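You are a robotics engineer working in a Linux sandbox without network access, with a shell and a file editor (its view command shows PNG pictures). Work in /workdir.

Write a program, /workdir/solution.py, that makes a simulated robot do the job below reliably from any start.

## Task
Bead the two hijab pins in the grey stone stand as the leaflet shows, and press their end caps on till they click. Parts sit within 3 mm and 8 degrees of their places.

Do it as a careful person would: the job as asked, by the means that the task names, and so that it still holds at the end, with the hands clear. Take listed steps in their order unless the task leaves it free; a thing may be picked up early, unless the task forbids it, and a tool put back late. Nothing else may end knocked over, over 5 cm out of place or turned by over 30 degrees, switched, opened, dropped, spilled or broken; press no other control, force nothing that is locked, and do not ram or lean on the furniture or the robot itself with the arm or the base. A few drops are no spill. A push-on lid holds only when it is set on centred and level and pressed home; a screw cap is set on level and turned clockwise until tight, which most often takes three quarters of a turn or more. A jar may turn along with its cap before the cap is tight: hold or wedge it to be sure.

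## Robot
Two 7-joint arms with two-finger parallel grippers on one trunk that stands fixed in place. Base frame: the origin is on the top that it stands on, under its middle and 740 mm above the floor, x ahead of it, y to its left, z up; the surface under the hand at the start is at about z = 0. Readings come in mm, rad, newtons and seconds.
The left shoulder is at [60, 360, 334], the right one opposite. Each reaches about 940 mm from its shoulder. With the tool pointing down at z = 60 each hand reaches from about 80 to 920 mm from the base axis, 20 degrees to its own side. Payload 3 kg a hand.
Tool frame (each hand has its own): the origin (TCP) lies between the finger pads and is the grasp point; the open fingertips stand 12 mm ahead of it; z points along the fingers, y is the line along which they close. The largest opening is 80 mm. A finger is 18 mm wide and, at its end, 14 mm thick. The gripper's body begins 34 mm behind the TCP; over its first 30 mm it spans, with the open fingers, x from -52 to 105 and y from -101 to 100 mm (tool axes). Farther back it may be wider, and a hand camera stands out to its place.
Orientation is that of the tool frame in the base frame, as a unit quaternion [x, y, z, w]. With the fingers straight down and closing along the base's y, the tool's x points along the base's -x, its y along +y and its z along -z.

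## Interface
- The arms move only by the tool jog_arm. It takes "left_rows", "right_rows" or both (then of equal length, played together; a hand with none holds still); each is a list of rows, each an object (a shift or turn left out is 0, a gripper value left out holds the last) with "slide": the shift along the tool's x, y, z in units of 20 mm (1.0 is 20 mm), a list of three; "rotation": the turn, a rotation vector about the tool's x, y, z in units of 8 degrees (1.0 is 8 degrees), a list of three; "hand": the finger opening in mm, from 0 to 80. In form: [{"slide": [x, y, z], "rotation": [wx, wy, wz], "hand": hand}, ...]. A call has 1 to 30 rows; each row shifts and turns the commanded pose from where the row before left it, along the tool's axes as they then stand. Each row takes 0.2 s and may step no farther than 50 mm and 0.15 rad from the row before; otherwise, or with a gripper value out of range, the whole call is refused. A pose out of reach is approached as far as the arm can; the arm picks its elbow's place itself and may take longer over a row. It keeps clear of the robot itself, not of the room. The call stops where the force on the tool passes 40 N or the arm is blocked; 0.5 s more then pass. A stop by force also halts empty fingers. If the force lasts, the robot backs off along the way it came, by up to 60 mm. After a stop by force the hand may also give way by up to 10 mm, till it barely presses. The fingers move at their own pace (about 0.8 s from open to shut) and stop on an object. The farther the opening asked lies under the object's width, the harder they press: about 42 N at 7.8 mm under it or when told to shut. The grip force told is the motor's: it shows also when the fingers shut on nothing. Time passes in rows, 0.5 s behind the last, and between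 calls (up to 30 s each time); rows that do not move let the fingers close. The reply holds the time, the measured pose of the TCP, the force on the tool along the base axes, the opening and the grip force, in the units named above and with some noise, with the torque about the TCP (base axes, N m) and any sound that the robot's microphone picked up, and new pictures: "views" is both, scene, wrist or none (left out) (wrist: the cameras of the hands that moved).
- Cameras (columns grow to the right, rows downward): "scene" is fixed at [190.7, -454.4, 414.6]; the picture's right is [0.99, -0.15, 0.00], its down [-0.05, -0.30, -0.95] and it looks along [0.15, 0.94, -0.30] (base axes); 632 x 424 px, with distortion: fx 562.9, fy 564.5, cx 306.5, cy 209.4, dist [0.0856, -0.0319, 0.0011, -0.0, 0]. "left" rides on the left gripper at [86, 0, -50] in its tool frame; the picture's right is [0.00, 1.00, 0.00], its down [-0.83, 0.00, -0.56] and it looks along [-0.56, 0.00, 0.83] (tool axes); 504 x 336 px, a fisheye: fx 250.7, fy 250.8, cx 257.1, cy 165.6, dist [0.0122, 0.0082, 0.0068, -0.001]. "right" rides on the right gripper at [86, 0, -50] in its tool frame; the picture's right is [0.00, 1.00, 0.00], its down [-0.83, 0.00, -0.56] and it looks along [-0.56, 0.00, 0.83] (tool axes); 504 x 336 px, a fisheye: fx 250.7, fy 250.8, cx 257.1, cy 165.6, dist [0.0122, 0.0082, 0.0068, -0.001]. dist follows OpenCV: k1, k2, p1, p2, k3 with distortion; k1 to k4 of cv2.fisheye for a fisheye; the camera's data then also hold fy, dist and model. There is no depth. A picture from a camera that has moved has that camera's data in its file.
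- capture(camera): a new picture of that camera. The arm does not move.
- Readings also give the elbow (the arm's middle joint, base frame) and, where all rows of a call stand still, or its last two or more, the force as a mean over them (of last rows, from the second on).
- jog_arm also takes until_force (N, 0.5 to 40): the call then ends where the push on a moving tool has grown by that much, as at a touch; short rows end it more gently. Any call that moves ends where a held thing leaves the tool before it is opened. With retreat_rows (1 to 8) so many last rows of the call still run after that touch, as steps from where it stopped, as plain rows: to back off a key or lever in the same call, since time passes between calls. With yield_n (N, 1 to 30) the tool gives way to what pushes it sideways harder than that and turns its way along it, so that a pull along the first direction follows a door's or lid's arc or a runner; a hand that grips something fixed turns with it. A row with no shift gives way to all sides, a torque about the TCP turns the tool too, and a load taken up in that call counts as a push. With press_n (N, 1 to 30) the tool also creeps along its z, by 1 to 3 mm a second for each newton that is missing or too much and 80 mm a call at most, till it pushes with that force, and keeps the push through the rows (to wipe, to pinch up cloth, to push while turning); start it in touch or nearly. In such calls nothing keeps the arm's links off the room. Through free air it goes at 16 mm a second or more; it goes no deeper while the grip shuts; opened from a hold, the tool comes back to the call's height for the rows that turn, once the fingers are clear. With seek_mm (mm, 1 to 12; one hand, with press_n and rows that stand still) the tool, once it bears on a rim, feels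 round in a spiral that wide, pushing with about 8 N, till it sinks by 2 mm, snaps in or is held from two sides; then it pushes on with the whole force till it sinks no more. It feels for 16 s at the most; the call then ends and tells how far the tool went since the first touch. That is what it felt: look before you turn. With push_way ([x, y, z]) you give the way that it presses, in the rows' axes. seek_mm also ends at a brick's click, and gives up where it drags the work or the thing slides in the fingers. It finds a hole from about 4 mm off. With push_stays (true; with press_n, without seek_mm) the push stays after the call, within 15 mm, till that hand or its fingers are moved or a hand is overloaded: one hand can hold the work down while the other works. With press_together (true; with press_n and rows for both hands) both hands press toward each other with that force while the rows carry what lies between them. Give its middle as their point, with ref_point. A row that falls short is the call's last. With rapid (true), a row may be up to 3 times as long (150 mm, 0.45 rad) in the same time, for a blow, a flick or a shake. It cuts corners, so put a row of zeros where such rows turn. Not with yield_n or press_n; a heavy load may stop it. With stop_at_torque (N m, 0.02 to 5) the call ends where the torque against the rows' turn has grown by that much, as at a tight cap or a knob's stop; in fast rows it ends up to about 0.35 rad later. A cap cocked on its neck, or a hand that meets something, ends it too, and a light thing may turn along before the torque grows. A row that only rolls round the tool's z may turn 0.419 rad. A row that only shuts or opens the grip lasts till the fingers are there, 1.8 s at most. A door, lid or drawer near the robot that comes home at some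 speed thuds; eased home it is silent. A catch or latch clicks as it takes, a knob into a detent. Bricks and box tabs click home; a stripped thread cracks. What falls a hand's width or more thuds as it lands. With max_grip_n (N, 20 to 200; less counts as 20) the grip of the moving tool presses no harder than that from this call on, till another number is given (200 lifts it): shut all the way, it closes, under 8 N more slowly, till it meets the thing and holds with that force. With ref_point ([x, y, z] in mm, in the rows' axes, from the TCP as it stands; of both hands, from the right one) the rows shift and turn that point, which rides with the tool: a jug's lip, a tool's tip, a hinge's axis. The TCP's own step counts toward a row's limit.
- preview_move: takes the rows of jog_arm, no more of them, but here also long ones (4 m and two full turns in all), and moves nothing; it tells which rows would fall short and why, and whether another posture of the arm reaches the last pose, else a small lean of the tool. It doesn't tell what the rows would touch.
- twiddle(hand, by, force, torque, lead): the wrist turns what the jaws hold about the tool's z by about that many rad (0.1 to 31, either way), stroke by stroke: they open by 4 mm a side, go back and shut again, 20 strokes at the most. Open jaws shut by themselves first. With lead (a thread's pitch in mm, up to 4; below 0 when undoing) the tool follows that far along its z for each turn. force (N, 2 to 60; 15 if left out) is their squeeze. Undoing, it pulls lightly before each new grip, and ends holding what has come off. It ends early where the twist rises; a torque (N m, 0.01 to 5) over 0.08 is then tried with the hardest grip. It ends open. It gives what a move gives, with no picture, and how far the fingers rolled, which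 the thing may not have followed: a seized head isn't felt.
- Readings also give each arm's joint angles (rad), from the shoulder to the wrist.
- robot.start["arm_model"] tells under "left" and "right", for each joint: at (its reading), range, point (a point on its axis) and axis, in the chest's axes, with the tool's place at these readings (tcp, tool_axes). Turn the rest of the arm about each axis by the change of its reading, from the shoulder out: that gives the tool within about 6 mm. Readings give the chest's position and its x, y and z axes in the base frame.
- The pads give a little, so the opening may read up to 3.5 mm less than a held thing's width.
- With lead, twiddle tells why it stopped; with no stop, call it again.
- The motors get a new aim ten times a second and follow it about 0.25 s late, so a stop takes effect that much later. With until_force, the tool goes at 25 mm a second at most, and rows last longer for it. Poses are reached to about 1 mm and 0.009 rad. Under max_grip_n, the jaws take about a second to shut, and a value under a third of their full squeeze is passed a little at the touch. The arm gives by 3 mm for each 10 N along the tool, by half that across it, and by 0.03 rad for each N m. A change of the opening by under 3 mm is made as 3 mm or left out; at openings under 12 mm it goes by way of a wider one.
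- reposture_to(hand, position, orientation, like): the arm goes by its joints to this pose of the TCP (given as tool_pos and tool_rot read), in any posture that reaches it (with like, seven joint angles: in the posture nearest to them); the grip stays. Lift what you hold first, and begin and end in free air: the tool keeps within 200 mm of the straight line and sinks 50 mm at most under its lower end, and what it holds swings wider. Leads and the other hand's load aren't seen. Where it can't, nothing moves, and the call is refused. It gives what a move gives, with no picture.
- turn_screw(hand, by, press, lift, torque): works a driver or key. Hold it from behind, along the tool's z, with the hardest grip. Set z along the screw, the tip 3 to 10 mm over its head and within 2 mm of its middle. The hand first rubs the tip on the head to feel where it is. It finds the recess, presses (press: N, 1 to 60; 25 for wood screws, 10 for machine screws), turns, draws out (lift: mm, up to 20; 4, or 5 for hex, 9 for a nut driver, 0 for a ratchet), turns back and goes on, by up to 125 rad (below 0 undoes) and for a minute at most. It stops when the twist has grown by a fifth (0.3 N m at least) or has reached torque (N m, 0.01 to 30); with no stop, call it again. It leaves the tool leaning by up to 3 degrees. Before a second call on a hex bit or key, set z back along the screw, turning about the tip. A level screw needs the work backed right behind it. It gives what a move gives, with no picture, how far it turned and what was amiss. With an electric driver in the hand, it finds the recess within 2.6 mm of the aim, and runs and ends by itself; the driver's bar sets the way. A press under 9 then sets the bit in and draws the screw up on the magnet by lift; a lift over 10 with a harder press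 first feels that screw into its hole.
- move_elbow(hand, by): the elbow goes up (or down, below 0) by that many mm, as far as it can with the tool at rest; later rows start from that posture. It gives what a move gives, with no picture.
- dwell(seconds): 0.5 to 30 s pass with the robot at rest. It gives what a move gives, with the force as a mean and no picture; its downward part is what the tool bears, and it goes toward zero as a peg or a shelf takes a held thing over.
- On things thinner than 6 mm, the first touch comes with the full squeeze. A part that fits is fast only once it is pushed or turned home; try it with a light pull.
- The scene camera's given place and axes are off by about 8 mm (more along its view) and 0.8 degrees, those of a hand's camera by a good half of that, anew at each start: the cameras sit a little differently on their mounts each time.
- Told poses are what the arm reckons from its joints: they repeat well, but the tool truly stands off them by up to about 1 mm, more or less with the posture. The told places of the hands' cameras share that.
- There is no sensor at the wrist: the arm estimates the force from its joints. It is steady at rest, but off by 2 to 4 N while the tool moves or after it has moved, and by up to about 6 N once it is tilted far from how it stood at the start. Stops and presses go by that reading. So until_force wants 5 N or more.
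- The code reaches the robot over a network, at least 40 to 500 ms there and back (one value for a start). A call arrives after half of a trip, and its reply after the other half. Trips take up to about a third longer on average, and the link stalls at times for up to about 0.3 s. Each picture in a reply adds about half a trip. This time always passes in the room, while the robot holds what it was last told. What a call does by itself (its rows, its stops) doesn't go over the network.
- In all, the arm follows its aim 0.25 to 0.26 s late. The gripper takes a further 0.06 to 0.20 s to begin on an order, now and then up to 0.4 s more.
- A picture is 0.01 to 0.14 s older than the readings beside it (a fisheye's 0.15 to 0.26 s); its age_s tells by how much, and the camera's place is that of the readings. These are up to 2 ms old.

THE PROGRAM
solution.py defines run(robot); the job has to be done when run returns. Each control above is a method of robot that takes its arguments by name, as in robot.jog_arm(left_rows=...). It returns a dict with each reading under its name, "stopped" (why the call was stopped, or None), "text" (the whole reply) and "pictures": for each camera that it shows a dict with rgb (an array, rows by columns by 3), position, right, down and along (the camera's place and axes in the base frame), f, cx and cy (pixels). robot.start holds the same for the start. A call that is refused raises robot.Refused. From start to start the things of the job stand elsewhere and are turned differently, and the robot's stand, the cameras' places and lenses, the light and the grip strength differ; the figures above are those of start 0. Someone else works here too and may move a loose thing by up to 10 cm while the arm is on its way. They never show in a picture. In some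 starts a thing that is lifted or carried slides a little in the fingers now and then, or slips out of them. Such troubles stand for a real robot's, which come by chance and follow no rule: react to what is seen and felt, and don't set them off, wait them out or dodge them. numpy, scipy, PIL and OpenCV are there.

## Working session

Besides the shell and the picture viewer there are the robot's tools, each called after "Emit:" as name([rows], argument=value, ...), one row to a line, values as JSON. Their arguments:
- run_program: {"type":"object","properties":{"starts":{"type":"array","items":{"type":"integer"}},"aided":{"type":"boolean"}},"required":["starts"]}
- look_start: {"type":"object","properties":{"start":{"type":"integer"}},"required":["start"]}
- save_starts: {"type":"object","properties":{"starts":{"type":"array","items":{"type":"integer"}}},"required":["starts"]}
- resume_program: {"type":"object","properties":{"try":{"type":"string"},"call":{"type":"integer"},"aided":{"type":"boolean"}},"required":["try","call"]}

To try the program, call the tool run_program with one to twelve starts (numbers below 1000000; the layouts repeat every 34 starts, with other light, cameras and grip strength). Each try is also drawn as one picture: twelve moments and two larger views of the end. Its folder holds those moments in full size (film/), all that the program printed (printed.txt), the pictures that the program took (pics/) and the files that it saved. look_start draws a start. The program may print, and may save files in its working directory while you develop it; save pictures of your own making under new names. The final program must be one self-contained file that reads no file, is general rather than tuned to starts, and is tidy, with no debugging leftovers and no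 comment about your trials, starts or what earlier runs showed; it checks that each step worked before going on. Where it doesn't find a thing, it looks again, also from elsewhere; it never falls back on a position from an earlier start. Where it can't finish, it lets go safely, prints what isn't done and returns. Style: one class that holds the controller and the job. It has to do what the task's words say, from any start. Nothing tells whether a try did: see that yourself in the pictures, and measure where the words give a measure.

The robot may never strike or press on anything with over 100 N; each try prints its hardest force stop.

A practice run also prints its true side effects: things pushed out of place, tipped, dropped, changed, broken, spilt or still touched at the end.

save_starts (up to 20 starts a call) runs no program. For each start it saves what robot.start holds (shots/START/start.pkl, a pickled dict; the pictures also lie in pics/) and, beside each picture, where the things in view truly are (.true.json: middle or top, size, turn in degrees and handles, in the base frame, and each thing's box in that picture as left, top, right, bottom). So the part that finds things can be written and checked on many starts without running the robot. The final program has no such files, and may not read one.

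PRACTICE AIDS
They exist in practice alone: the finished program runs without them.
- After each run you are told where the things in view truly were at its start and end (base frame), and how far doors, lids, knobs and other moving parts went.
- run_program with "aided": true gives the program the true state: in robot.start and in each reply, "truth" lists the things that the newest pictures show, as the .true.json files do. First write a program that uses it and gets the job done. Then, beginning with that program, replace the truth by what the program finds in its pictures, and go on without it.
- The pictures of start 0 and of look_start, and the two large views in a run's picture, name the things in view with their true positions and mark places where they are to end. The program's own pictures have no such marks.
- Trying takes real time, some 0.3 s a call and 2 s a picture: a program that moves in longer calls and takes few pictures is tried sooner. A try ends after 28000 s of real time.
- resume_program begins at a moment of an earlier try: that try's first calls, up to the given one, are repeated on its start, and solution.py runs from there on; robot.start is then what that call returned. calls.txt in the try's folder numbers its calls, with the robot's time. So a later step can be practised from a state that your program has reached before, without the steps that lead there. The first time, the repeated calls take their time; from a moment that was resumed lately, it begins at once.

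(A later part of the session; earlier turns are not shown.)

```bash
cd /workdir; cat src/b_see.py
```

```text
    # ------------------------------------------------------------------ pictures

    def look(self, hand):
        """A picture from a hand at rest."""
        self.command("dwell", seconds=0.5)
        return self.view(hand, self.robot.capture(camera=hand)["pictures"][hand])

    def view(self, hand, picture):
        view = SimpleNamespace(
            hand=hand, pos=np.array(picture["position"], float),
            axes=np.array([picture["right"], picture["down"], picture["along"]], float),
            centre=np.array([picture["cx"], picture["cy"]]), focal=np.array([picture["f"], picture["fy"]]),
            lens=np.r_[picture["dist"][::-1], 1], rgb=cv2.GaussianBlur(picture["rgb"].astype(np.float32), (0, 0), 0.6))
        self.develop(view)
        return view

    def develop(self, view):
        view.img = (view.rgb * self.gain[view.hand] @ OPPONENT.T).astype(np.float32)

    def balance(self, views):
        """Take out each camera's brightness and colour cast, going by the table top."""
        points = self.grid(0, 8)[22:64, 30:80]
        for hand in HANDS:
            table = [self.sample(v.rgb, self.project(v, points))[self.sees(v, points)] for v in views if v.hand == hand]
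            self.gain[hand] = TABLE_RGB / np.median(np.concatenate(table), 0)
        for view in views:
            self.develop(view)

    def camera(self, view):
        """The camera's place and axes, corrected for how it sits on its mount."""
        mount = self.mount[view.hand]
        return view.pos + mount[:3] @ view.axes, cv2.Rodrigues(mount[3:])[0] @ view.axes

    def project(self, view, points):
        pos, axes = self.camera(view)
        local = (points - pos) @ axes.T
        r = np.hypot(local[..., 0], local[..., 1]) + 1e-9
        angle = np.arctan2(r, local[..., 2])
        return view.centre + view.focal * local[..., :2] * (angle * np.polyval(view.lens, angle ** 2) / r)[..., None]

    def sees(self, view, points, far=480):
        """Whether points are in the picture, near enough and not behind the fingers."""
        pixels = self.project(view, points)
        u, v = pixels[..., 0], pixels[..., 1]
        return ((u > 5) & (u < 498) & (v > 5) & (v < 232) & (np.linalg.norm(pixels - view.centre, axis=-1) < 262)
                & (np.linalg.norm(points - view.pos, axis=-1) < far))

    @staticmethod
    def sample(image, pixels):
        grid = pixels.astype(np.float32).reshape(-1, pixels.shape[-2], 2)
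        values = cv2.remap(image, grid, None, cv2.INTER_LINEAR, borderMode=cv2.BORDER_REPLICATE)
        return values.reshape(pixels.shape[:-1] + image.shape[2:])

    @staticmethod
    def contrast(a, b):
        return np.linalg.norm(a - b, axis=-1) / (a[..., 0] + b[..., 0] + 0.3)

    @staticmethod
    def hue(colour):
        return colour[..., 1:] / (colour[..., :1] + 0.02)

    @staticmethod
    def grid(z, step):
        x, y = np.meshgrid(np.arange(-20, 700, step), np.arange(-130, 740, step), indexing="ij")
        return np.dstack([x, y, np.full(x.shape, float(z))])

    def top_view(self, views, z):
        """A map of the level z: what stands at that height is sharp in it."""
        points = self.grid(z, 2)
        seen = np.array([self.sees(v, points, 560) for v in views])[..., None]
        layers = np.sort(np.where(seen, [self.sample(v.img, self.project(v, points)) for v in views], np.inf), 0)
        count = seen.sum(0, keepdims=True)
        middle = sum(np.take_along_axis(layers, np.maximum(count - k, 0) // 2, 0)[0] for k in (0, 1)) / 2
        return points, np.where(count[0] > 0, middle, OPPONENT @ TABLE_RGB).astype(np.float32)

    # ------------------------------------------------------------------ calibration

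    def sighting(self, view, point):
        """The ray on which a view shows a point, in the camera's own axes."""
        pos, axes = self.camera(view)
        return view, unit(axes @ (point - pos))

    def on_level(self, sighting, z):
        view, ray = sighting
        pos, axes = self.camera(view)
        ray = ray @ axes
        return pos + ray * (z - pos[2]) / ray[2]

    def calibrate(self):
        """Fit the cameras' mounts, and the marks' places, to all sightings of the marks."""
        seen = [(k, view, ray, mark.blur) for k, mark in enumerate(self.marks) for view, ray in mark.sightings]
        if not seen:
            return
        which, rays, blur = (np.array([s[i] for s in seen]) for i in (0, 2, 3))
        arm = np.array([HANDS.index(s[1].hand) for s in seen])
        pos, axes = np.array([s[1].pos for s in seen]), np.array([s[1].axes for s in seen])
        height, doubt = np.array([(mark.height, mark.doubt) for mark in self.marks]).T
        spread = np.array([4, 4, 8, 0.008, 0.008, 0.008])

        def misfit(x):
            mounts, points = x[:12].reshape(2, 6) * spread, x[12:].reshape(-1, 3)
            local = np.einsum("nij,nj->ni", axes, points[which] - pos) - mounts[arm, :3]
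            local = Rotation.from_rotvec(mounts[arm, 3:]).apply(local)
            reach = np.linalg.norm(local, axis=1, keepdims=True)
            off = (local - rays * reach) / np.hypot(0.25, blur[:, None] * reach / 250)
            return np.r_[x[:12], (points[:, 2] - height) / doubt, off.ravel()]

        start = np.concatenate([self.mount[hand] / spread for hand in HANDS] + [mark.pos for mark in self.marks])
        x = least_squares(misfit, start, loss="soft_l1", max_nfev=25).x
        self.mount = dict(zip(HANDS, x[:12].reshape(2, 6) * spread))
        for mark, point in zip(self.marks, x[12:].reshape(-1, 3)):
            mark.pos = point

    # ------------------------------------------------------------------ fitting outlines

    @staticmethod
    def search(score, start, span, rounds=8, count=240):
        """Maximise a score of many guesses at once by sampling ever closer round the best."""
        rng = np.random.default_rng(0)
        guesses = start + np.array(span) * rng.uniform(-1, 1, (4 * count, len(span)))
        guesses[0] = start
        for _ in range(rounds):
            scores = score(guesses)
            elite = guesses[np.argsort(-scores)[:count // 12]]
            parents = elite[(rng.random(count) ** 2 * len(elite)).astype(int)]
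            guesses = np.r_[elite, parents + 0.6 * elite.std(0) * rng.normal(size=parents.shape)]
        return elite[0], float(scores.max())

    @staticmethod
    def fan(axis, count):
        """Evenly spread directions square to an axis."""
        a = unit(np.cross(axis, (0.31, 0.57, 0.76)))
        ring = circle(count)
        return a[..., None, :] * ring[:, :1] + np.cross(axis, a)[..., None, :] * ring[:, 1:]

    def edges(self, view, points, normals, strict=False):
        """How clearly the picture changes across each point of an outline; strict discounts glints that cross it."""
        pixels = self.project(view, points)
        step = unit(self.project(view, points + 0.3 * normals) - pixels)
        across = self.contrast(self.sample(view.img, pixels + step), self.sample(view.img, pixels - step))
        if not strict:
            return np.sqrt(across)
        step = step[..., ::-1] * (1, -1)
        along = self.contrast(self.sample(view.img, pixels + step), self.sample(view.img, pixels - step))
        return across ** 0.25 * np.maximum(across ** 2 - 3 * along ** 2, 0) / (across ** 2 + along ** 2 + 2e-4)

    def rim(self, view, centres, radius, axes=UP, strict=False):
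        normals = self.fan(axes, 24)
        return self.edges(view, centres[:, None] + radius * normals, normals, strict).mean(1)

    def part_score(self, view, kind, centres, axes, between=None, strict=False):
        """How well a bead or cap shows at each pose; between is the line of fingers that hide its sides."""
        sight = unit(centres - self.camera(view)[0])
        normals = self.fan(sight, 32)
        along = np.einsum("hnk,hk->hn", normals, axes)[..., None]
        outward = normals - along * axes[:, None]
        width = np.linalg.norm(outward, axis=-1, keepdims=True)
        widest = PROFILE[kind][np.argmax(width * PROFILE[kind][:, 0] + along * PROFILE[kind][:, 1], -1)]
        outline = centres[:, None] + widest[..., 1:] * axes[:, None] + widest[..., :1] * unit(outward)
        weight = np.ones(outline.shape[:2]) if between is None else np.clip(4.5 - 5 * abs(normals @ between), 0, 1)
        score = (self.edges(view, outline, normals, strict) * weight).sum(1) / weight.sum(1)
        if kind == "bead":
            facing = -(sight * axes).sum(1)
            mouth = centres + np.sign(facing)[:, None] * axes * HEIGHT[kind] / 2
            score += 0.5 * np.minimum(abs(facing) / 0.4, 1) * (self.rim(view, mouth, BORE_RADIUS, axes, strict) - 0.25)
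        return score

    def box_score(self, view, box, poses):
        """How well a box's top edge, and its two rings if it has any, show at each (x, y, yaw)."""
        half, steps = np.array(box.size) / 2, np.linspace(-0.9, 0.9, 12)
        normals = np.repeat([(1, 0, 0), (-1, 0, 0), (0, 1, 0), (0, -1, 0)], len(steps), 0)
        outline = (normals + np.cross(UP, normals) * np.tile(steps, 4)[:, None]) * half
        rot = np.swapaxes(turn("z", poses[:, 2]), 1, 2)
        top = np.c_[poses[:, :2], np.full(len(poses), box.size[2])]
        points = top[:, None] + outline @ rot
        seen = self.sees(view, points, 560)
        score = (self.edges(view, points, normals @ rot) * seen).sum(1) / np.maximum(seen.sum(1), 12)
        for side in (-1, 1) if box.ring else ():
            centres = top + side * box.pitch / 2 * rot[:, 0]
            score += 0.5 * self.rim(view, centres, box.ring) * self.sees(view, centres, 560)
        return score

    def colour(self, views, point, radius):
        """Brightness against the surroundings, hue and unevenness of a round patch."""
        found = []
        for view in views:
            ring = self.fan(unit(point - view.pos), 16)
            inner = self.sample(view.img, self.project(view, point + ring * np.array([0.8, 1])[:, None, None] * radius))
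            inner = inner.reshape(-1, 3)
            outer = self.sample(view.img, self.project(view, point + ring * 13))
            middle = np.median(inner, 0)
            found.append([np.log((middle[0] + 0.02) / (np.median(outer[:, 0]) + 0.02)), *self.hue(middle),
                          inner[:, 0].std() / (middle[0] + 0.1)])
        return np.median(found, 0)

    # ------------------------------------------------------------------ finding things

    def discs(self, view, z, radius, step, on_table):
        """Round patches of a given size at the level z in one view, as (score, sighting)."""
        points = self.grid(z, step)
        top = self.sample(view.img, self.project(view, points))
        soft = cv2.GaussianBlur(top, (0, 0), 1.0)
        plain = np.clip(2 - np.linalg.norm(self.hue(soft) - TABLE_HUE, axis=-1) / 0.09, 0, 1).astype(np.float32)

        def shifted(image, by):
            return cv2.warpAffine(image, np.array([[1, 0, -by[1] / step], [0, 1, -by[0] / step]]),
                                  image.shape[1::-1], borderMode=cv2.BORDER_REPLICATE)

        change, around = [], []
        for way in circle(12):
            outside = shifted(soft, way * (radius + 4))
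            change.append(np.maximum(self.contrast(shifted(top, way * (radius - 2.5)), outside),
                                     0.7 * self.contrast(shifted(top, way * (radius - 5)), outside)))
            around.append(shifted(plain, way * (radius + 7)))
        score = np.sqrt(np.sort(change, 0)[1:6]).mean(0) * (np.sort(around, 0)[4:8].mean(0) if on_table else 1)
        score = cv2.GaussianBlur(score, (0, 0), 1.0)
        peaks = (score == maximum_filter(score, int(2 * radius / step) | 1)) & (score > 0.2) & self.sees(view, points)
        return [(s, self.sighting(view, point)) for s, point in zip(score[peaks], points[peaks])]

    def gather(self, hits, views, z, reach):
        """Marks where most of the views that cover a spot agree on a patch."""
        hits = sorted(hits, key=lambda hit: -hit[0])
        points = np.array([self.on_level(hit[1], z) for hit in hits]).reshape(-1, 3)
        left, marks = np.ones(len(hits), bool), []
        for k, point in enumerate(points):
            if not left[k]:
                continue
            for _ in range(2):
                near = left & (np.linalg.norm(points - point, axis=1) <= reach)
                point = points[near].mean(0)
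            left &= ~near
            sightings = list({id(hits[j][1][0]): hits[j][1] for j in np.nonzero(near)[0][::-1]}.values())
            if len(sightings) >= max(2, 0.45 * sum(self.sees(view, point) for view in views)):
                marks.append(SimpleNamespace(pos=point, height=z, doubt=2.5, blur=0.8, sightings=sightings))
        return marks

    @staticmethod
    def rectangle(points, feature, limit, size, allowed):
        """The (x, y, yaw) at which a feature rises most all round a rectangle; no edge counts over limit."""
        slope = np.array(np.gradient(cv2.GaussianBlur(feature.astype(np.float32), (0, 0), 1.0)))
        slope *= limit / np.maximum(np.hypot(*slope), limit)
        source = -(np.gradient(slope[0], axis=0) + np.gradient(slope[1], axis=1)).astype(np.float32)
        offsets = 2.0 * np.moveaxis(np.mgrid[-64:65, -64:65], 0, -1)
        best = (-np.inf,)
        for yaw in np.radians(np.arange(0, 180, 2)):
            inside = (np.array(size[:2]) / 2 - abs(offsets @ turn("z", yaw)[:2, :2])).min(-1)
            fit = cv2.filter2D(source, -1, np.clip(inside / 2 + 0.5, 0, 1).astype(np.float32)) * allowed
            best = max(best, (fit.max(), *points.reshape(-1, 3)[fit.argmax(), :2], yaw))
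        return np.array(best[1:])

    def fit_box(self, box, views, span):
        pose, score = self.search(lambda p: sum(self.box_score(v, box, p) for v in views) / len(views),
                                  np.r_[box.pos[:2], box.yaw], (span, span, span / 70))
        return np.r_[pose[:2], 0], pose[2], score

    def find_box(self, shape, views):
        """The stand, the block or the board; a ringed box's yaw points from its gold to its silver end."""
        box = SimpleNamespace(**shape)
        points, top = self.top_view(views, box.size[2])
        if box.ring:
            feature, limit = np.exp(-((self.hue(top) - box.hue) ** 2).sum(-1) / 0.03), 0.12
        else:
            feature, limit = np.log(top[..., 0] + 0.05), 0.015
        allowed = self.clearance(np.dstack([points, 0 * points[..., 0]])[:, :, None], self.room[1:]) > 10
        x, y, box.yaw = self.rectangle(points, feature, limit, box.size, allowed)
        box.pos = np.array([x, y, 0])
        views = [v for v in views if self.sees(v, box.pos + box.size[2] * UP, 560)]
        if not views:
            return None
        box.pos, box.yaw, box.score = self.fit_box(box, views, 6)
        if box.ring:
            lift, radius = (0, 8.5) if shape is STAND else (6, 3.5)
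            gold, silver = (self.yellowness(views, self.seat(box, metal) + lift * UP, radius) for metal in PIN_LENGTH)
            box.yaw += np.pi * (gold < silver)
        return box if box.score > (0.5 if box.ring else 0.15) else None

    @staticmethod
    def seat(box, metal):
        """The middle of a box's ring for the gold or the silver pin."""
        return box.pos + turn("z", box.yaw) @ (box.pitch / (-2 if metal == "gold" else 2), 0, box.size[2])

    def yellowness(self, views, point, radius):
        ring = point + radius * self.fan(UP, 16)
        return np.mean([np.median(self.hue(self.sample(v.img, self.project(v, ring)))[:, 1]) for v in views])

    def find_room(self, views):
        """The table, the wall on the left, the leaflets ahead and the other job's things on the right."""
        points, top = self.top_view(views, 0)
        x, y, light = points[:, 0, 0], points[0, :, 1], np.log(top[..., 0] + 0.05)
        drop = gaussian_filter1d(np.median(np.gradient(light[(x > 130) & (x < 480)], axis=1), 0), 1.5)
        edge = y[np.argmin(np.where((y > 450) & (y < 725), drop, 0))]

        rise = np.clip(np.gradient(light, axis=0), 0, 0.15).astype(np.float32)
        ahead = x[(x > 440) & (x < 670)]
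        best = (-1,)
        for slant in np.arange(-0.16, 0.16, 0.01):
            lines = np.dstack(np.broadcast_arrays(np.arange(len(y)), (ahead[:, None] - slant * (y - 300) - x[0]) / 2))
            fit = cv2.blur(self.sample(rise, lines), (int(LEAFLET_WIDTH / 2), 1), borderType=cv2.BORDER_CONSTANT)
            fit *= (y > edge - 400) & (y < edge - LEAFLET_WIDTH / 2 + 20)
            i, j = np.unravel_index(fit.argmax(), fit.shape)
            best = max(best, (fit.max(), ahead[i] - slant * (y[j] - 300), y[j], slant))
        foot = np.array([best[1], best[2], 0])
        face = turn("z", best[3]) @ turn("y", np.radians(90 - LEAFLET_SLOPE))
        self.room = [TABLE, solid((400, edge + WALL_GAP + 500, 0), (2000, 500, 2000)),
                     solid(foot + face @ (96, 0, 130), (100, LEAFLET_WIDTH / 2 + 8, 180), face),
                     solid((foot[0] + LEAFLET_DEPTH + 500, 0, 0), (500, 2000, 2000))]

        hits = [hit for view in views for hit in self.discs(view, ROLL_HEIGHT, ROLL_RADIUS, 3.0, False)]
        rolls = []
        for mark in self.gather(hits, views, ROLL_HEIGHT, 8):
            near = [v for v in views if self.sees(v, mark.pos)] or views
            pos, score = self.search(lambda p: sum(self.rim(v, p, ROLL_RADIUS) for v in near) / len(near),
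                                     mark.pos, (5, 5, 0), 5, 120)
            if pos[0] < foot[0] - 40 and pos[1] < edge - 400:
                rolls.append((pos[0], pos[1], score if len(near) > 2 else 0.8 * score))
        plain = [roll for roll in rolls if roll[2] > 0.31]
        if not plain:
            raise Setback("the rolled hijabs are not in sight")
        far, row, _ = np.max(plain, 0)
        near = min(roll[0] for roll in rolls if roll[2] > 0.31 or (roll[2] > 0.17 and abs(roll[1] - row) < 8))
        radius, height = ROLL_RADIUS + 3, ROLL_HEIGHT + 3
        self.room += [solid((at, row - 500, 0), (0, 500, height), radius=radius)
                      for at in np.linspace(near, far, round((far - near) / ROLL_PITCH) + 1)]
        self.room += [solid((far + 300, row - 510, 0), (300, 500, 70)),
                      solid((foot[0] + 190, row - 510, 0), (200, 500, 270))]
```

```bash
cd /workdir; cat src/c_plan.py src/d_move.py
```

```text
    # ------------------------------------------------------------------ kinematics

    @staticmethod
    def forward(hand, joints):
        """Tool position, tool rotation and link frames for one posture or many."""
        q = np.moveaxis(joints * SIGN[hand], -1, 0)
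        swivel = turn("z", q[0])
        upper = swivel @ turn("y", q[1]) @ turn("z", q[2])
        lower = upper @ turn("y", q[3])
        roll = lower @ turn("z", q[4])
        bend = roll @ turn("y", q[5])
        elbow = SHOULDER[hand] + upper @ UPPER_ARM
        wrist = elbow + lower @ FOREARM
        shoulder = np.broadcast_to(SHOULDER[hand], elbow.shape)
        frames = [(shoulder, turn("z", 0 * q[0])), (shoulder, swivel), (shoulder, upper),
                  (elbow, lower), (wrist, roll), (wrist, bend)]
        return wrist + bend @ WRIST, bend @ turn("z", q[6]), frames

    @staticmethod
    def inverse(hand, pos, rot, count=90):
        """Elbow-up postures that reach a pose, swept over the last joint."""
        q7 = np.linspace(LOW[6], HIGH[6], count) * SIGN[hand][6]
        bend = rot @ turn("z", -q7)
        reach = pos - bend @ WRIST - SHOULDER[hand]
        a, b = np.linalg.norm(UPPER_ARM), np.linalg.norm(FOREARM)
        found = []
        with np.errstate(invalid="ignore", divide="ignore"):
            q4 = (np.arccos(((reach ** 2).sum(1) - a * a - b * b) / (2 * a * b))
                  + np.arcsin(UPPER_ARM[0] / a) - np.arcsin(FOREARM[0] / b))
            span = turn("y", -q4) @ UPPER_ARM + FOREARM
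            x, _, z = np.einsum("nij,ni->jn", bend, reach)
            for side in (1, -1):
                q6 = (np.arctan2(-x, z) + side * np.arccos(span[:, 2] / np.hypot(x, z)) + 1.5) % (2 * np.pi) - 1.5
                roll = bend @ turn("y", -q6)
                u, v, _ = np.einsum("nij,ni->jn", roll, reach)
                q5 = np.arctan2(-v / span[:, 0], u / span[:, 0])
                upper = roll @ turn("z", -q5) @ turn("y", -q4)
                for s in (1, -1):
                    found.append(np.stack([np.arctan2(s * upper[:, 1, 2], s * upper[:, 0, 2]),
                                           s * np.arccos(upper[:, 2, 2]),
                                           np.arctan2(s * upper[:, 2, 1], -s * upper[:, 2, 0]), q4, q5, q6, q7], -1))
            q = np.concatenate(found) * SIGN[hand]
            return q[np.all((q > LOW + 0.03) & (q < HIGH - 0.03), 1) & (abs(q[:, 2]) < 2) & (abs(q[:, 1]) < 1.6)]

    def follow(self, hand, joints, shift):
        """The postures through which the arm passes when it is jogged by a shift."""
        count = int(np.linalg.norm(shift) // 12) + 1
        path = [joints]
        for _ in range(count):
            pos, rot, _ = self.forward(hand, path[-1] + 1e-4 * np.eye(8, 7, -1))
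            jacobian = np.c_[(pos[1:] - pos[0]) / 1000, Rotation.from_matrix(rot[1:] @ rot[0].T).as_rotvec()].T / 1e-4
            path.append(path[-1] + np.linalg.pinv(jacobian) @ np.r_[shift / count / 1000, 0, 0, 0])

    # ------------------------------------------------------------------ keeping clear

    @staticmethod
    def placed(spheres, pos, rot):
        centres = pos[..., None, :] + spheres[:, :3] @ np.swapaxes(rot, -1, -2)
        return np.concatenate([centres, np.broadcast_to(spheres[:, 3:], centres.shape[:-1] + (1,))], -1)

    @staticmethod
    def gripper(*gaps):
        finger = np.concatenate([FINGER + (0, gap / 2, 0, 0) for gap in gaps])
        return np.r_[PALM, finger, finger * (1, -1, 1, 1)]

    def body(self, hand, joints, tool):
        """Spheres of an arm, link by link, with those of the tool last."""
        pos, rot, frames = self.forward(hand, joints)
        mirror = (1, SIGN[hand][0], 1, 1)
        return [self.placed(link * mirror, *frame) for link, frame in zip(LINKS, frames)] + [self.placed(tool, pos, rot)]

    def obstacles(self, without=()):
        """Everything known to stand on the table, as solids."""
        out = list(self.room)
        if self.board is not None:
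            out.append(solid(self.board.pos, np.array(self.board.size) * (0.5, 0.5, 1), turn("z", self.board.yaw), 1, 12))
        for box in (self.stand, self.block):
            if box is not None:
                half = np.array(box.size) / 2
                out.append(solid(box.pos + half[2] * UP, half + 1, turn("z", box.yaw)))
        for part in self.parts:
            if part.pos is None or any(part is other for other in without):
                continue
            if part.kind == "pin":
                reach = PIN_LENGTH[part.colour] / 2
                middle = part.pos + part.axis * (reach - PIN_BELOW_COLLAR)
                rot = np.c_[self.fan(part.axis, 4)[:2].T, part.axis]
                out.append(solid(middle, (0, 0, reach + 6), rot, radius=8))
            else:
                out.append(solid(part.pos, (0, 0, 7), radius=9))
        return np.array(out)

    @staticmethod
    def clearance(spheres, solids):
        """Least weighted distance from each set of spheres to the solids."""
        least = np.full(spheres.shape[:-1], np.inf)
        for s in solids:
            d = abs((spheres[..., :3] - s[:3]) @ s[6:15].reshape(3, 3)) - s[3:6]
            beside = np.hypot(np.maximum(d[..., 0], 0), np.maximum(d[..., 1], 0)) - s[15]
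            beside += np.minimum(np.maximum(d[..., 0], d[..., 1]), 0)
            distance = np.hypot(np.maximum(beside, 0), np.maximum(d[..., 2], 0))
            distance += np.minimum(np.maximum(beside, d[..., 2]), 0)
            least = np.minimum(least, (distance - spheres[..., 3]) * s[16])
        return least.min(-1)

    @staticmethod
    def apart(spheres, others):
        """Least distance from each set of spheres to some other spheres."""
        least = (cdist(spheres[..., :3].reshape(-1, 3), others[:, :3]) - others[:, 3]).min(1)
        return (least.reshape(spheres.shape[:-1]) - spheres[..., 3]).min(-1)

    def arm_clearance(self, hand, joints, tool, solids, other_joints):
        """For each posture, the room left to the solids, the arm's own links and the other arm."""
        other = HANDS[hand == "left"]
        links = self.body(hand, joints, tool)
        front = np.concatenate([*links[4:-1], links[-1][:, tool[:, 3] > 0]], 1)
        own = [self.apart(a, b) - 16 for a, b in zip(front, np.concatenate(links[1:3], 1))]
        return np.min([self.clearance(np.concatenate(links[2:-1], 1), solids) - 6, self.clearance(links[-1], solids),
                       self.apart(np.concatenate([links[3], front], 1), KEEP_OUT), own,
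                       self.apart(np.concatenate(links[2:], 1), np.concatenate(self.body(other, other_joints, PALM)[1:])) - 14], 0)

    # ------------------------------------------------------------------ planning

    @staticmethod
    def strain(q):
        """How ill a posture suits fine work: near joint limits, twisted or stretched."""
        slack = np.minimum(q - LOW, HIGH - q) / (0.4, 0.4, 0.4, 0.15, 0.4, 0.4, 0.3)
        return ((np.maximum(1 - slack, 0) ** 2).sum(-1) + 0.15 * (abs(q[..., 2]) + abs(q[..., 4]))
                + 1.5 * np.maximum(1.1 - q[..., 3], 0))

    def parked(self, hand):
        pos, heading, tilt = PARK[hand]
        q = self.inverse(hand, np.array(pos), stance(heading, tilt))
        return q[self.strain(q).argmin()]

    def hand_room(self, tool, tcps, rots, solids):
        """The room left round the hand at each of its poses."""
        spheres = self.placed(tool, tcps, rots)
        return np.minimum(self.clearance(spheres, solids), self.apart(spheres[..., tool[:, 3] > 0, :], KEEP_OUT))

    def approach(self, hand, point, tilt, hold, rise, gaps=(OPEN,), without=(), headings=range(0, 360, 10),
                 slant=False, leeway=0):
        """The best stance for bringing the tool's point hold onto a point, or None.

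        The hand comes down from rise mm above or, with slant, along its fingers. It may use up leeway mm
        of the margins that are built into the obstacles.
        """
        solids, tool = self.obstacles(without), self.gripper(*gaps)
        other = self.parked(HANDS[hand == "left"])
        headings = np.array([heading for heading in headings if not any(
            hand == b.hand and abs(tilt - b.tilt) < 5 and abs((heading - b.heading + 180) % 360 - 180) < 25
            and np.linalg.norm(point - b.point) < 15 for b in self.barred)], float)
        rots = stance(headings, tilt)
        tcps = point - rots @ hold
        room = self.hand_room(tool, tcps, rots, solids) + leeway
        options = []
        for k in np.nonzero(room > 0)[0]:
            q = self.inverse(hand, tcps[k], rots[k])
            cost = self.strain(q) + 0.04 * abs(q - self.joints(hand)).sum(1) + 2 * max(1 - room[k] / 20, 0) ** 2
            options += [(c, k, posture) for c, posture in zip(cost, q)]
        options.sort(key=lambda option: option[0])
        best = None
        for first in range(0, len(options), 60):
            batch = options[first:first + 60]
            free = self.arm_clearance(hand, np.array([option[2] for option in batch]), PALM, solids, other) + leeway
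            for (cost, k, q), space in zip(batch, free):
                if space <= 0 or (best and cost + max(1 - space / 25, 0) ** 2 >= best.cost):
                    continue
                way = -rots[k][:, 2] if slant else UP
                path = self.follow(hand, q, rise * way)
                space = self.arm_clearance(hand, path, PALM, solids, other).min() + leeway
                cost += max(1 - space / 25, 0) ** 2 + self.strain(path).max() - self.strain(q)
                smooth = abs(np.diff(path, axis=0)).max() < 0.15 and np.all((path > LOW + 0.02) & (path < HIGH - 0.02))
                lane = self.hand_room(tool, np.linspace(tcps[k], tcps[k] + rise * way, 5), rots[k], solids) + leeway
                if space > 0 and smooth and lane.min() > 0 and (best is None or cost < best.cost):
                    best = SimpleNamespace(hand=hand, heading=headings[k], tilt=tilt, rot=rots[k], hold=hold,
                                           point=point, tcp=tcps[k], way=way, rise=rise, above=path[-1],
                                           gaps=gaps, leeway=leeway, cost=cost)
            if best and best.cost < batch[-1][0]:
                break
        return best

    @staticmethod
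    def pinch(tilt, depth, by_the_edge=False):
        """Where between the pads a point lies that is depth above the fingers' lowest corner."""
        sin, cos = abs(np.sin(np.radians(tilt))), np.cos(np.radians(tilt))
        x = min(abs(tilt) / 5.5, 6)
        if by_the_edge:
            x = min(x, max(9 - (depth - 1.6 * cos) / (sin + 1e-9), 0))
        return np.array([-x * np.sign(tilt), 0, 12 - (depth - (9 - x) * sin) / cos])
    def load(self, hand):
        """Spheres of the hand as it is now, with what it carries."""
        tool = self.gripper(self.gap(hand))
        if self.held is None or self.held.hand != hand:
            return tool
        reach = np.linspace(-PIN_BELOW_COLLAR, 50, 9) if self.held.part.kind == "pin" else np.zeros(1)
        return np.r_[tool, np.c_[self.held.pos + np.outer(reach, self.held.axis), np.full(len(reach), 8)]]

    def route(self, hand, goal):
        """Postures that lead clear of everything to a goal, joined by straight lines in joint space."""
        tool, other = self.load(hand), self.joints(HANDS[hand == "left"])
        solids = self.obstacles([self.held.part] if self.held else [])
        solids[:, 16] = 1
        ends = np.array([self.joints(hand), goal])
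        given = self.arm_clearance(hand, ends, tool, solids, other) - 1.5

        def advance(a, b):
            """How far the arm gets on the way from a to b; near the ends it needs no more room than it has there."""
            q = np.linspace(a, b, int(abs(b - a).max() / 0.025) + 2)
            needed = np.minimum(margin, (given + margin * cdist(q, ends)).min(1))
            clear = self.arm_clearance(hand, q, tool, solids, other) >= needed
            return b if clear.all() else q[max(clear.argmin() - 3, 0)]

        rng = np.random.default_rng(len(self.barred))
        escapes = np.array([self.follow(hand, q, shift)[k] for q in ends
                            for shift in (*ESCAPES, -150 * self.forward(hand, q)[1][:, 2]) for k in (4, -1)])
        anchors = np.r_[ends, [self.parked(hand)]]
        for margin, count in ((16, 60), (7, 400)):
            scattered = (rng.dirichlet((0.7, 0.7, 0.7), (count, 7)) * anchors.T).sum(2) + rng.normal(0, 0.35, (count, 7))
            path = self.connect(ends, np.clip(np.r_[escapes, scattered], LOW + 0.05, HIGH - 0.05), advance)
            if path:
                return path
        raise Setback(f"no clear way for the {hand} arm")

    @staticmethod
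    def connect(ends, targets, advance):
        """Grow branches from both ends toward targets until two meet; returns the chain without its detours."""
        trees = [[[end]] for end in ends]

        def grow(tree, target):
            branch = min(tree, key=lambda branch: np.linalg.norm(branch[-1] - target))
            reached = advance(branch[-1], target)
            if reached is target or abs(reached - branch[-1]).max() > 0.05:
                branch = branch + [reached]
                tree.append(branch)
            return branch

        for target, side in product([ends[0], *targets], (0, 1)):
            branch = grow(trees[side], target)
            meeting = grow(trees[1 - side], branch[-1])
            if meeting[-1] is branch[-1]:
                chain = (branch + meeting[-2::-1])[::-1 if side else 1]
                path = [chain.pop(0)]
                while chain:
                    last = next((k for k in range(len(chain) - 1, 0, -1) if advance(path[-1], chain[k]) is chain[k]), 0)
                    path.append(chain[last])
                    del chain[:last + 1]
                return path
        return None

    # ------------------------------------------------------------------ moving

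    def joints(self, hand):
        return np.array(self.state[f"{hand}_joint angles"])

    def pose(self, hand):
        return np.array(self.state[f"{hand}_tool_pos"]), Rotation.from_quat(self.state[f"{hand}_tool_rot"]).as_matrix()

    def gap(self, hand):
        return self.state[f"{hand}_finger_gap"]

    def command(self, control, **arguments):
        """Call one of the robot's moves; listen for a click, and notice a part that has left the fingers."""
        try:
            self.state = getattr(self.robot, control)(**arguments)
        except self.robot.Refused as refusal:
            raise Refusal(f"a move was refused: {refusal}")
        self.clicked |= "snap" in self.state["text"] or "click" in self.state["text"]
        held = self.held
        if held and (self.gap(held.hand) < held.gap / 2 or "left the tool" in (self.state["stopped"] or "")):
            self.held, held.part.pos, held.part.box = None, None, None
            held.part.last_seen = flat(self.pose(held.hand)[0])
            raise Setback(f"the {held.part.name} slipped from the fingers")

    def travel(self, hand, goal):
        """Take an arm to a posture, with the other arm out of the way."""
        other = HANDS[hand == "left"]
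        rest = self.parked(other)
        if np.linalg.norm(self.forward(other, rest)[0] - self.pose(other)[0]) > 30:
            self.swing(other, rest)
        self.swing(hand, goal)

    def swing(self, hand, goal):
        """Follow a route by the joints; a stretch that the robot will not take so is felt along in short jogs."""
        path = self.route(hand, goal)
        for start, end in zip(path, path[1:]):
            stops = np.linspace(start, end, int(abs(end - start).max() / 1.1) + 2)
            for a, b in zip(stops, stops[1:]):
                pos, rot, _ = self.forward(hand, b)
                try:
                    self.command("reposture_to", hand=hand, position=pos.tolist(), like=b.tolist(),
                                 orientation=Rotation.from_matrix(rot).as_quat().tolist())
                except Refusal:
                    for q in np.linspace(a, b, int(abs(b - a).max() / 0.15) + 2)[1:]:
                        if self.jog(hand, *self.forward(hand, q)[:2], touch=15, slack=12):
                            break
                if self.state["stopped"] or abs(self.joints(hand) - b).max() > 0.3:
                    raise Setback(f"the {hand} arm did not get through")

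    def jog(self, hand, pos, rot, step=30.0, touch=None, slack=5):
        """Move in a straight line. With touch (N) it may end early, and tells whether it did."""
        for _ in range(2):
            here, now = self.pose(hand)
            twist = Rotation.from_matrix(now.T @ rot).as_rotvec()
            count = int(min(max(np.linalg.norm(pos - here) / step, np.linalg.norm(twist) / 0.1), 29)) + 1
            turned = Rotation.from_rotvec(np.outer(np.arange(count) / count, twist)).as_matrix()
            rows = [{"slide": ((pos - here) @ now @ part / count / 20).tolist(),
                     "rotation": (np.degrees(twist) / count / 8).tolist()} for part in turned]
            self.command("jog_arm", **{f"{hand}_rows": rows}, **({"until_force": touch} if touch else {}))
            if self.state["stopped"]:
                if touch:
                    return True
                break
            if np.linalg.norm(self.pose(hand)[0] - pos) <= slack:
                return False
        raise Setback(f"the {hand} hand fell short of its aim")

    def settle(self, hand, pos, rot, within):
        """Creep onto a pose until the joints' friction leaves no more than a given error."""
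        for _ in range(6):
            if np.linalg.norm(self.pose(hand)[0] - pos) <= within:
                break
            self.jog(hand, pos, rot)

    def can_shift(self, hand, shift):
        path = self.follow(hand, self.joints(hand), shift)
        room = self.arm_clearance(hand, path, self.load(hand), self.obstacles([self.held.part] if self.held else []),
                                  self.joints(HANDS[hand == "left"]))
        return np.all((path[1:] > LOW + 0.015) & (path[1:] < HIGH - 0.015)) and room.min() > min(room[0] - 1, 3)

    def fingers(self, hand, gap):
        if gap == 0 or abs(self.gap(hand) - gap) > 2:
            self.command("jog_arm", **{f"{hand}_rows": [{"hand": float(gap)}]})

    def hover(self, plan):
        """Go to the top of a planned approach."""
        try:
            if self.held is None:
                self.fingers(plan.hand, OPEN)
            self.travel(plan.hand, plan.above)
        except Setback:
            self.barred.append(plan)
            raise

    def two_looks(self, plan):
        """Pictures from a little to either side, drawn back so that the fingers do not hide what is below."""
        hand = plan.hand
        pos, rot = self.pose(hand)
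        back = -np.interp(plan.tilt, (-25, 45, 65), (0, 24, 62)) * plan.way[2] ** 4 * unit(flat(rot[:, 0]))
        views = []
        for side in (rot[:, 1], -rot[:, 1]):
            for shift in (back + 22 * side, back + 10 * side, back + 16 * side + 20 * UP, back, 10 * side, 0 * UP):
                if self.can_shift(hand, pos + shift - self.pose(hand)[0]):
                    self.jog(hand, pos + shift, rot, slack=50)
                    break
            views.append(self.look(hand))
        return views

    def look_at(self, point, distance, hands, count):
        """Pictures of a point from a few different sides."""
        hold = CAMERA_POS + distance * CAMERA_AXIS
        for hand in hands:
            views, headings = [], np.arange(0, 360, 15)
            for tilt in (30, 15, 40, 25, 5):
                plan = self.approach(hand, point, tilt, hold, 5, headings=headings)
                if plan and len(views) < count:
                    self.hover(plan)
                    views.append(self.look(hand))
                    headings = headings[abs((headings - plan.heading + 180) % 360 - 180) > 35]
            if views:
                return views
        return []
```

```bash
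cd /workdir; cat src/e_know.py
```

```text
    # ------------------------------------------------------------------ knowing where things are

    def survey(self):
        """Look over the whole table with both hands, from new places each time, and take stock."""
        turn_no, views = self.surveys % 5, []
        self.surveys += 1
        for hand, lookouts in LOOKOUTS.items():
            for pos, heading in lookouts:
                pos = np.array(pos) + (-45 * (turn_no % 2), 25 * (turn_no % 3), 15 * (turn_no // 2))
                plan = self.approach(hand, pos, 30, 0 * UP, 1, headings=heading + np.arange(-20, 21, 10) - 25 * turn_no)
                if plan:
                    self.hover(plan)
                    views.append(self.look(hand))
        first = self.block is None
        if first:
            self.balance(views)
        hits = self.patches(views)
        if first:
            for reach in (13, 6):
                self.marks = [mark for mark in self.gather(hits, views, 7, reach) if len(mark.sightings) > 3]
                self.calibrate()
            self.marks = []
            self.find_room(views)
            self.board = self.find_box(BOARD, views)
        self.locate("stand", STAND, views)
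        self.locate("block", BLOCK, views)
        self.identify(hits, views)
        self.calibrate()

    def patches(self, views):
        return [hit for view in views for hit in self.discs(view, 7, 7, 1.6, True)]

    def locate(self, name, shape, views):
        """Find the stand or the block. If it has been moved, its pins and what is on them went with it."""
        old, box = getattr(self, name), self.find_box(shape, views)
        if old is not None and (box is None or box.score < 0.75 * old.score or np.linalg.norm(box.pos - old.pos) < 3):
            return
        if box is None:
            raise Setback(f"the {name} is not in sight")
        if old is not None and np.cos(box.yaw - old.yaw) < 0:
            box.yaw += np.pi
        setattr(self, name, box)
        for part in self.parts:
            if part.box == name:
                part.pos = self.seat(box, part.metal) + (0 if part.kind == "pin" else part.pos[2] - box.size[2]) * UP

    def note_rings(self, box, views):
        """Add a box's rings, as these views show them, to the marks that calibrate the cameras."""
        for metal in PIN_LENGTH:
            centre = self.seat(box, metal)
            mark = next((m for m in self.marks if np.linalg.norm(m.pos - centre) < 4), None)
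            if mark is None:
                mark = SimpleNamespace(pos=centre, height=box.size[2], doubt=0.3, blur=0.3, sightings=[])
                self.marks.append(mark)
            for view in views:
                if self.sees(view, centre + 12 * self.fan(UP, 4), 400).all():
                    found, score = self.search(lambda p: self.rim(view, p, box.ring), centre, (5, 5, 0))
                    if score > 0.33:
                        mark.sightings.append(self.sighting(view, found))

    def tune(self, hand):
        """Before a hand's first fine work, calibrate its camera close up on the boxes' rings."""
        if hand in self.tuned:
            return
        for box in (self.stand, self.block):
            self.note_rings(box, self.look_at(box.pos + box.size[2] * UP, 175, [hand], 2))
        self.calibrate()
        self.tuned.add(hand)

    def unlikeness(self, part, look):
        expected = np.array(LOOKS[part.colour])
        hue = 0.07 + 0.13 * np.hypot(*expected[1:3])
        return (((look - expected) / (0.25, hue, hue, 0.11)) ** 2).sum()

    def identify(self, hits, views):
        """Match the patches seen on the table to the loose beads and caps."""
        solids = np.r_[self.obstacles(self.parts)[1:], [solid(flat(s), (0, 0, 99), radius=78) for s in SHOULDER.values()]]
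        found = []
        for mark in self.gather(hits, views, 7, 6):
            if self.clearance(np.r_[mark.pos[:2], 14, 0][None], solids) < 4:
                continue
            near = sorted((view for view, _ in mark.sightings), key=lambda v: np.linalg.norm(v.pos - mark.pos))[:4]
            fits = {kind: self.search(lambda p: sum(self.part_score(v, kind, p, UP + 0 * p) for v in near) / len(near),
                                      mark.pos, (3, 3, 4), 5, 96) for kind in HEIGHT}
            pos, score = max(fits.values(), key=lambda fit: fit[1])
            found.append(SimpleNamespace(fits=fits, pos=pos, score=score, views=near, look=self.colour(near, pos, 4.6)))
        found = [a for a in found if not any(b.score > a.score and np.linalg.norm(a.pos - b.pos) < 11 for b in found)]
        loose = [p for p in self.parts if p.kind != "pin" and not p.done and not (self.held and self.held.part is p)]
        cost = np.full((len(loose), len(found) + len(loose)), 14.0)
        for i, part in enumerate(loose):
            known = part.pos is not None
            for j, patch in enumerate(found):
                cost[i, j] = (self.unlikeness(part, patch.look) + 80 * max(0.36 - patch.score, 0)
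                              + 3 * (known and np.linalg.norm(patch.pos - part.pos) > 10))
            if known and sum(self.sees(view, part.pos, 400) for view in views) < 2:
                cost[i, len(found):] = 1
        for i, j in zip(*linear_sum_assignment(cost)):
            part = loose[i]
            if j < len(found):
                pos = found[j].fits[part.kind][0]
                if part.pos is None or np.linalg.norm(pos - part.pos) > 5:
                    part.pos, part.axis, part.views = self.resting(part, pos, UP), UP, found[j].views
                    part.last_seen = part.pos
                    self.note_part(part, found[j].views)
            elif cost[i, j] > 1:
                part.pos = None

    def note_part(self, part, views):
        """Add a part that stands on the table or the board to the calibration marks."""
        mark = SimpleNamespace(pos=part.pos, height=part.pos[2], doubt=1.0, blur=0.5, sightings=[])
        for view in views:
            found, _ = self.search(lambda p: self.part_score(view, part.kind, p, UP + 0 * p), part.pos, (3, 3, 0), 5, 96)
            mark.sightings.append(self.sighting(view, found))
        self.marks.append(mark)

    def level(self, point):
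        """The height on which a part at this point rests: the board's, unless there is room for it beside that."""
        if self.board is None:
            return 0.0
        beyond = abs((point - self.board.pos) @ turn("z", self.board.yaw))[:2] - np.array(self.board.size[:2]) / 2
        return float(self.board.size[2] * (beyond.max() < 3.2))

    @staticmethod
    def underside(kind, axis):
        """How far a bead or cap reaches below its middle."""
        return (PROFILE[kind] @ (np.hypot(*axis[:2]), -axis[2])).max()

    def resting(self, part, pos, axis):
        """A measured place, with the height that the part must have there unless it is propped up."""
        lowest = self.underside(part.kind, axis)
        if 0.2 < abs(axis[2]) < 0.97:
            return flat(pos) + max(pos[2], lowest) * UP
        return flat(pos) + (self.level(pos) + lowest) * UP

    @staticmethod
    def leaning(lean):
        """Unit axes that lean from upright by vectors whose length is the angle."""
        angle = np.linalg.norm(lean, axis=-1, keepdims=True)
        return np.concatenate([np.sinc(angle / np.pi) * lean, np.cos(angle)], -1)

    def inspect(self, part, views):
        """Measure a loose bead or cap close up; False if it is not where it was."""
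        if not all(self.sees(view, part.pos) for view in views):
            views = [view for view in views if self.sees(view, part.pos)] or views

        def score(p, among):
            return sum(self.part_score(view, part.kind, p[:, :3], self.leaning(p[:, 3:])) for view in among) / len(among)

        start = np.r_[part.pos, 0, 0]
        upright, clarity = self.search(lambda p: score(p, views), start, (6, 6, 0, 0, 0))
        look = self.colour(views, upright[:3], 4.6)
        if clarity < 0.24 or self.unlikeness(part, look) > 25:
            return False
        among = views + part.views[:2]
        sweep = 1.7 if part.kind == "bead" else 3.0
        level, plain = self.search(lambda p: score(p, among), upright, (2, 2, 3, 0, 0))
        askew, better = self.search(lambda p: score(p, among), upright, (3, 3, 3, sweep, sweep), 12, 360)
        axis = self.leaning(askew[3:])
        if part.kind == "bead" and axis[2] < 0:
            axis = -axis
        if better > plain + 0.025 and axis[2] < 0.95:
            part.pos, part.axis = self.resting(part, askew[:3], axis), axis
        else:
            start = np.r_[self.resting(part, level[:3], UP), 0, 0]
            part.pos, part.axis = self.search(lambda p: score(p, views), start, (3, 3, 0, 0, 0))[0][:3], UP
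        part.last_seen = part.pos
        return True

    def hunt(self, part, hand):
        """Find a bead or cap again: round where it was last seen, then all over the table."""
        if part.last_seen is not None:
            views = self.look_at(flat(part.last_seen), 290, [hand, HANDS[hand == "left"]], 3)
            self.identify(self.patches(views), views)
        for _ in range(2):
            if part.pos is None:
                self.survey()
        if part.pos is None:
            raise Setback(f"the {part.name} is not to be found")

    def measure_seat(self, name, metal, plan, views):
        """A pin's ring on the stand or the block, as these views show it; a box that has gone is sought again."""
        box = getattr(self, name)
        pos, yaw, score = self.fit_box(box, views, 4)
        if score < 0.5 * box.score:
            self.barred.append(plan)
            self.survey()
            raise Setback(f"the {name} did not show where it was")
        return self.seat(SimpleNamespace(**{**vars(box), "pos": pos, "yaw": yaw}), metal)

    def find_tip(self, pin, views, near, bare):
        """The top of an upright pin whose last stretch, bare mm long, is in sight, and how clearly it shows."""
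        depths = np.linspace(PIN_RADIUS, min(bare - 1.5, 25), 6)
        angles = np.radians([-60, -30, 0, 30, 60])

        def score(tips):
            total = 0
            for view in views:
                sight = unit(tips - self.camera(view)[0])
                side = unit(np.cross(sight, UP))[:, None]
                over = np.cross(side, sight[:, None])
                normals = np.concatenate([side.repeat(6, 1), -side.repeat(6, 1),
                                          over * np.cos(angles)[:, None] + side * np.sin(angles)[:, None]], 1)
                axis = tips[:, None] - np.r_[depths, depths, [PIN_RADIUS] * 5][:, None] * UP
                total = total + self.edges(view, axis + PIN_RADIUS * normals, normals).mean(1)
            return total / len(views)

        return self.search(score, near + (PIN_LENGTH[pin.colour] - PIN_BELOW_COLLAR) * UP, (1.5, 1.5, 0))

    def in_hand(self, views):
        """Where in the tool's frame the held bead or cap shows, its axis there, and how clearly."""
        held = self.held
        pos, rot = self.pose(held.hand)
        ahead = unit(flat(rot[:, 0]))

        def placed(p):
            return held.pos + (np.outer(p[:, 0], ahead) + np.outer(p[:, 1], rot[:, 1])) @ rot, \
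                turn("y", p[:, 2]) @ held.axis

        def score(p):
            centres, axes = placed(p)
            return sum(self.part_score(view, held.part.kind, pos + view.pos - views[-1].pos + centres @ rot.T,
                                       axes @ rot.T, rot[:, 1], True) for view in views) / len(views)

        best, clarity = self.search(score, np.zeros(3), (5, 1.5, 0), 8)
        centres, axes = placed(best[None])
        return centres[0], axes[0], clarity
```

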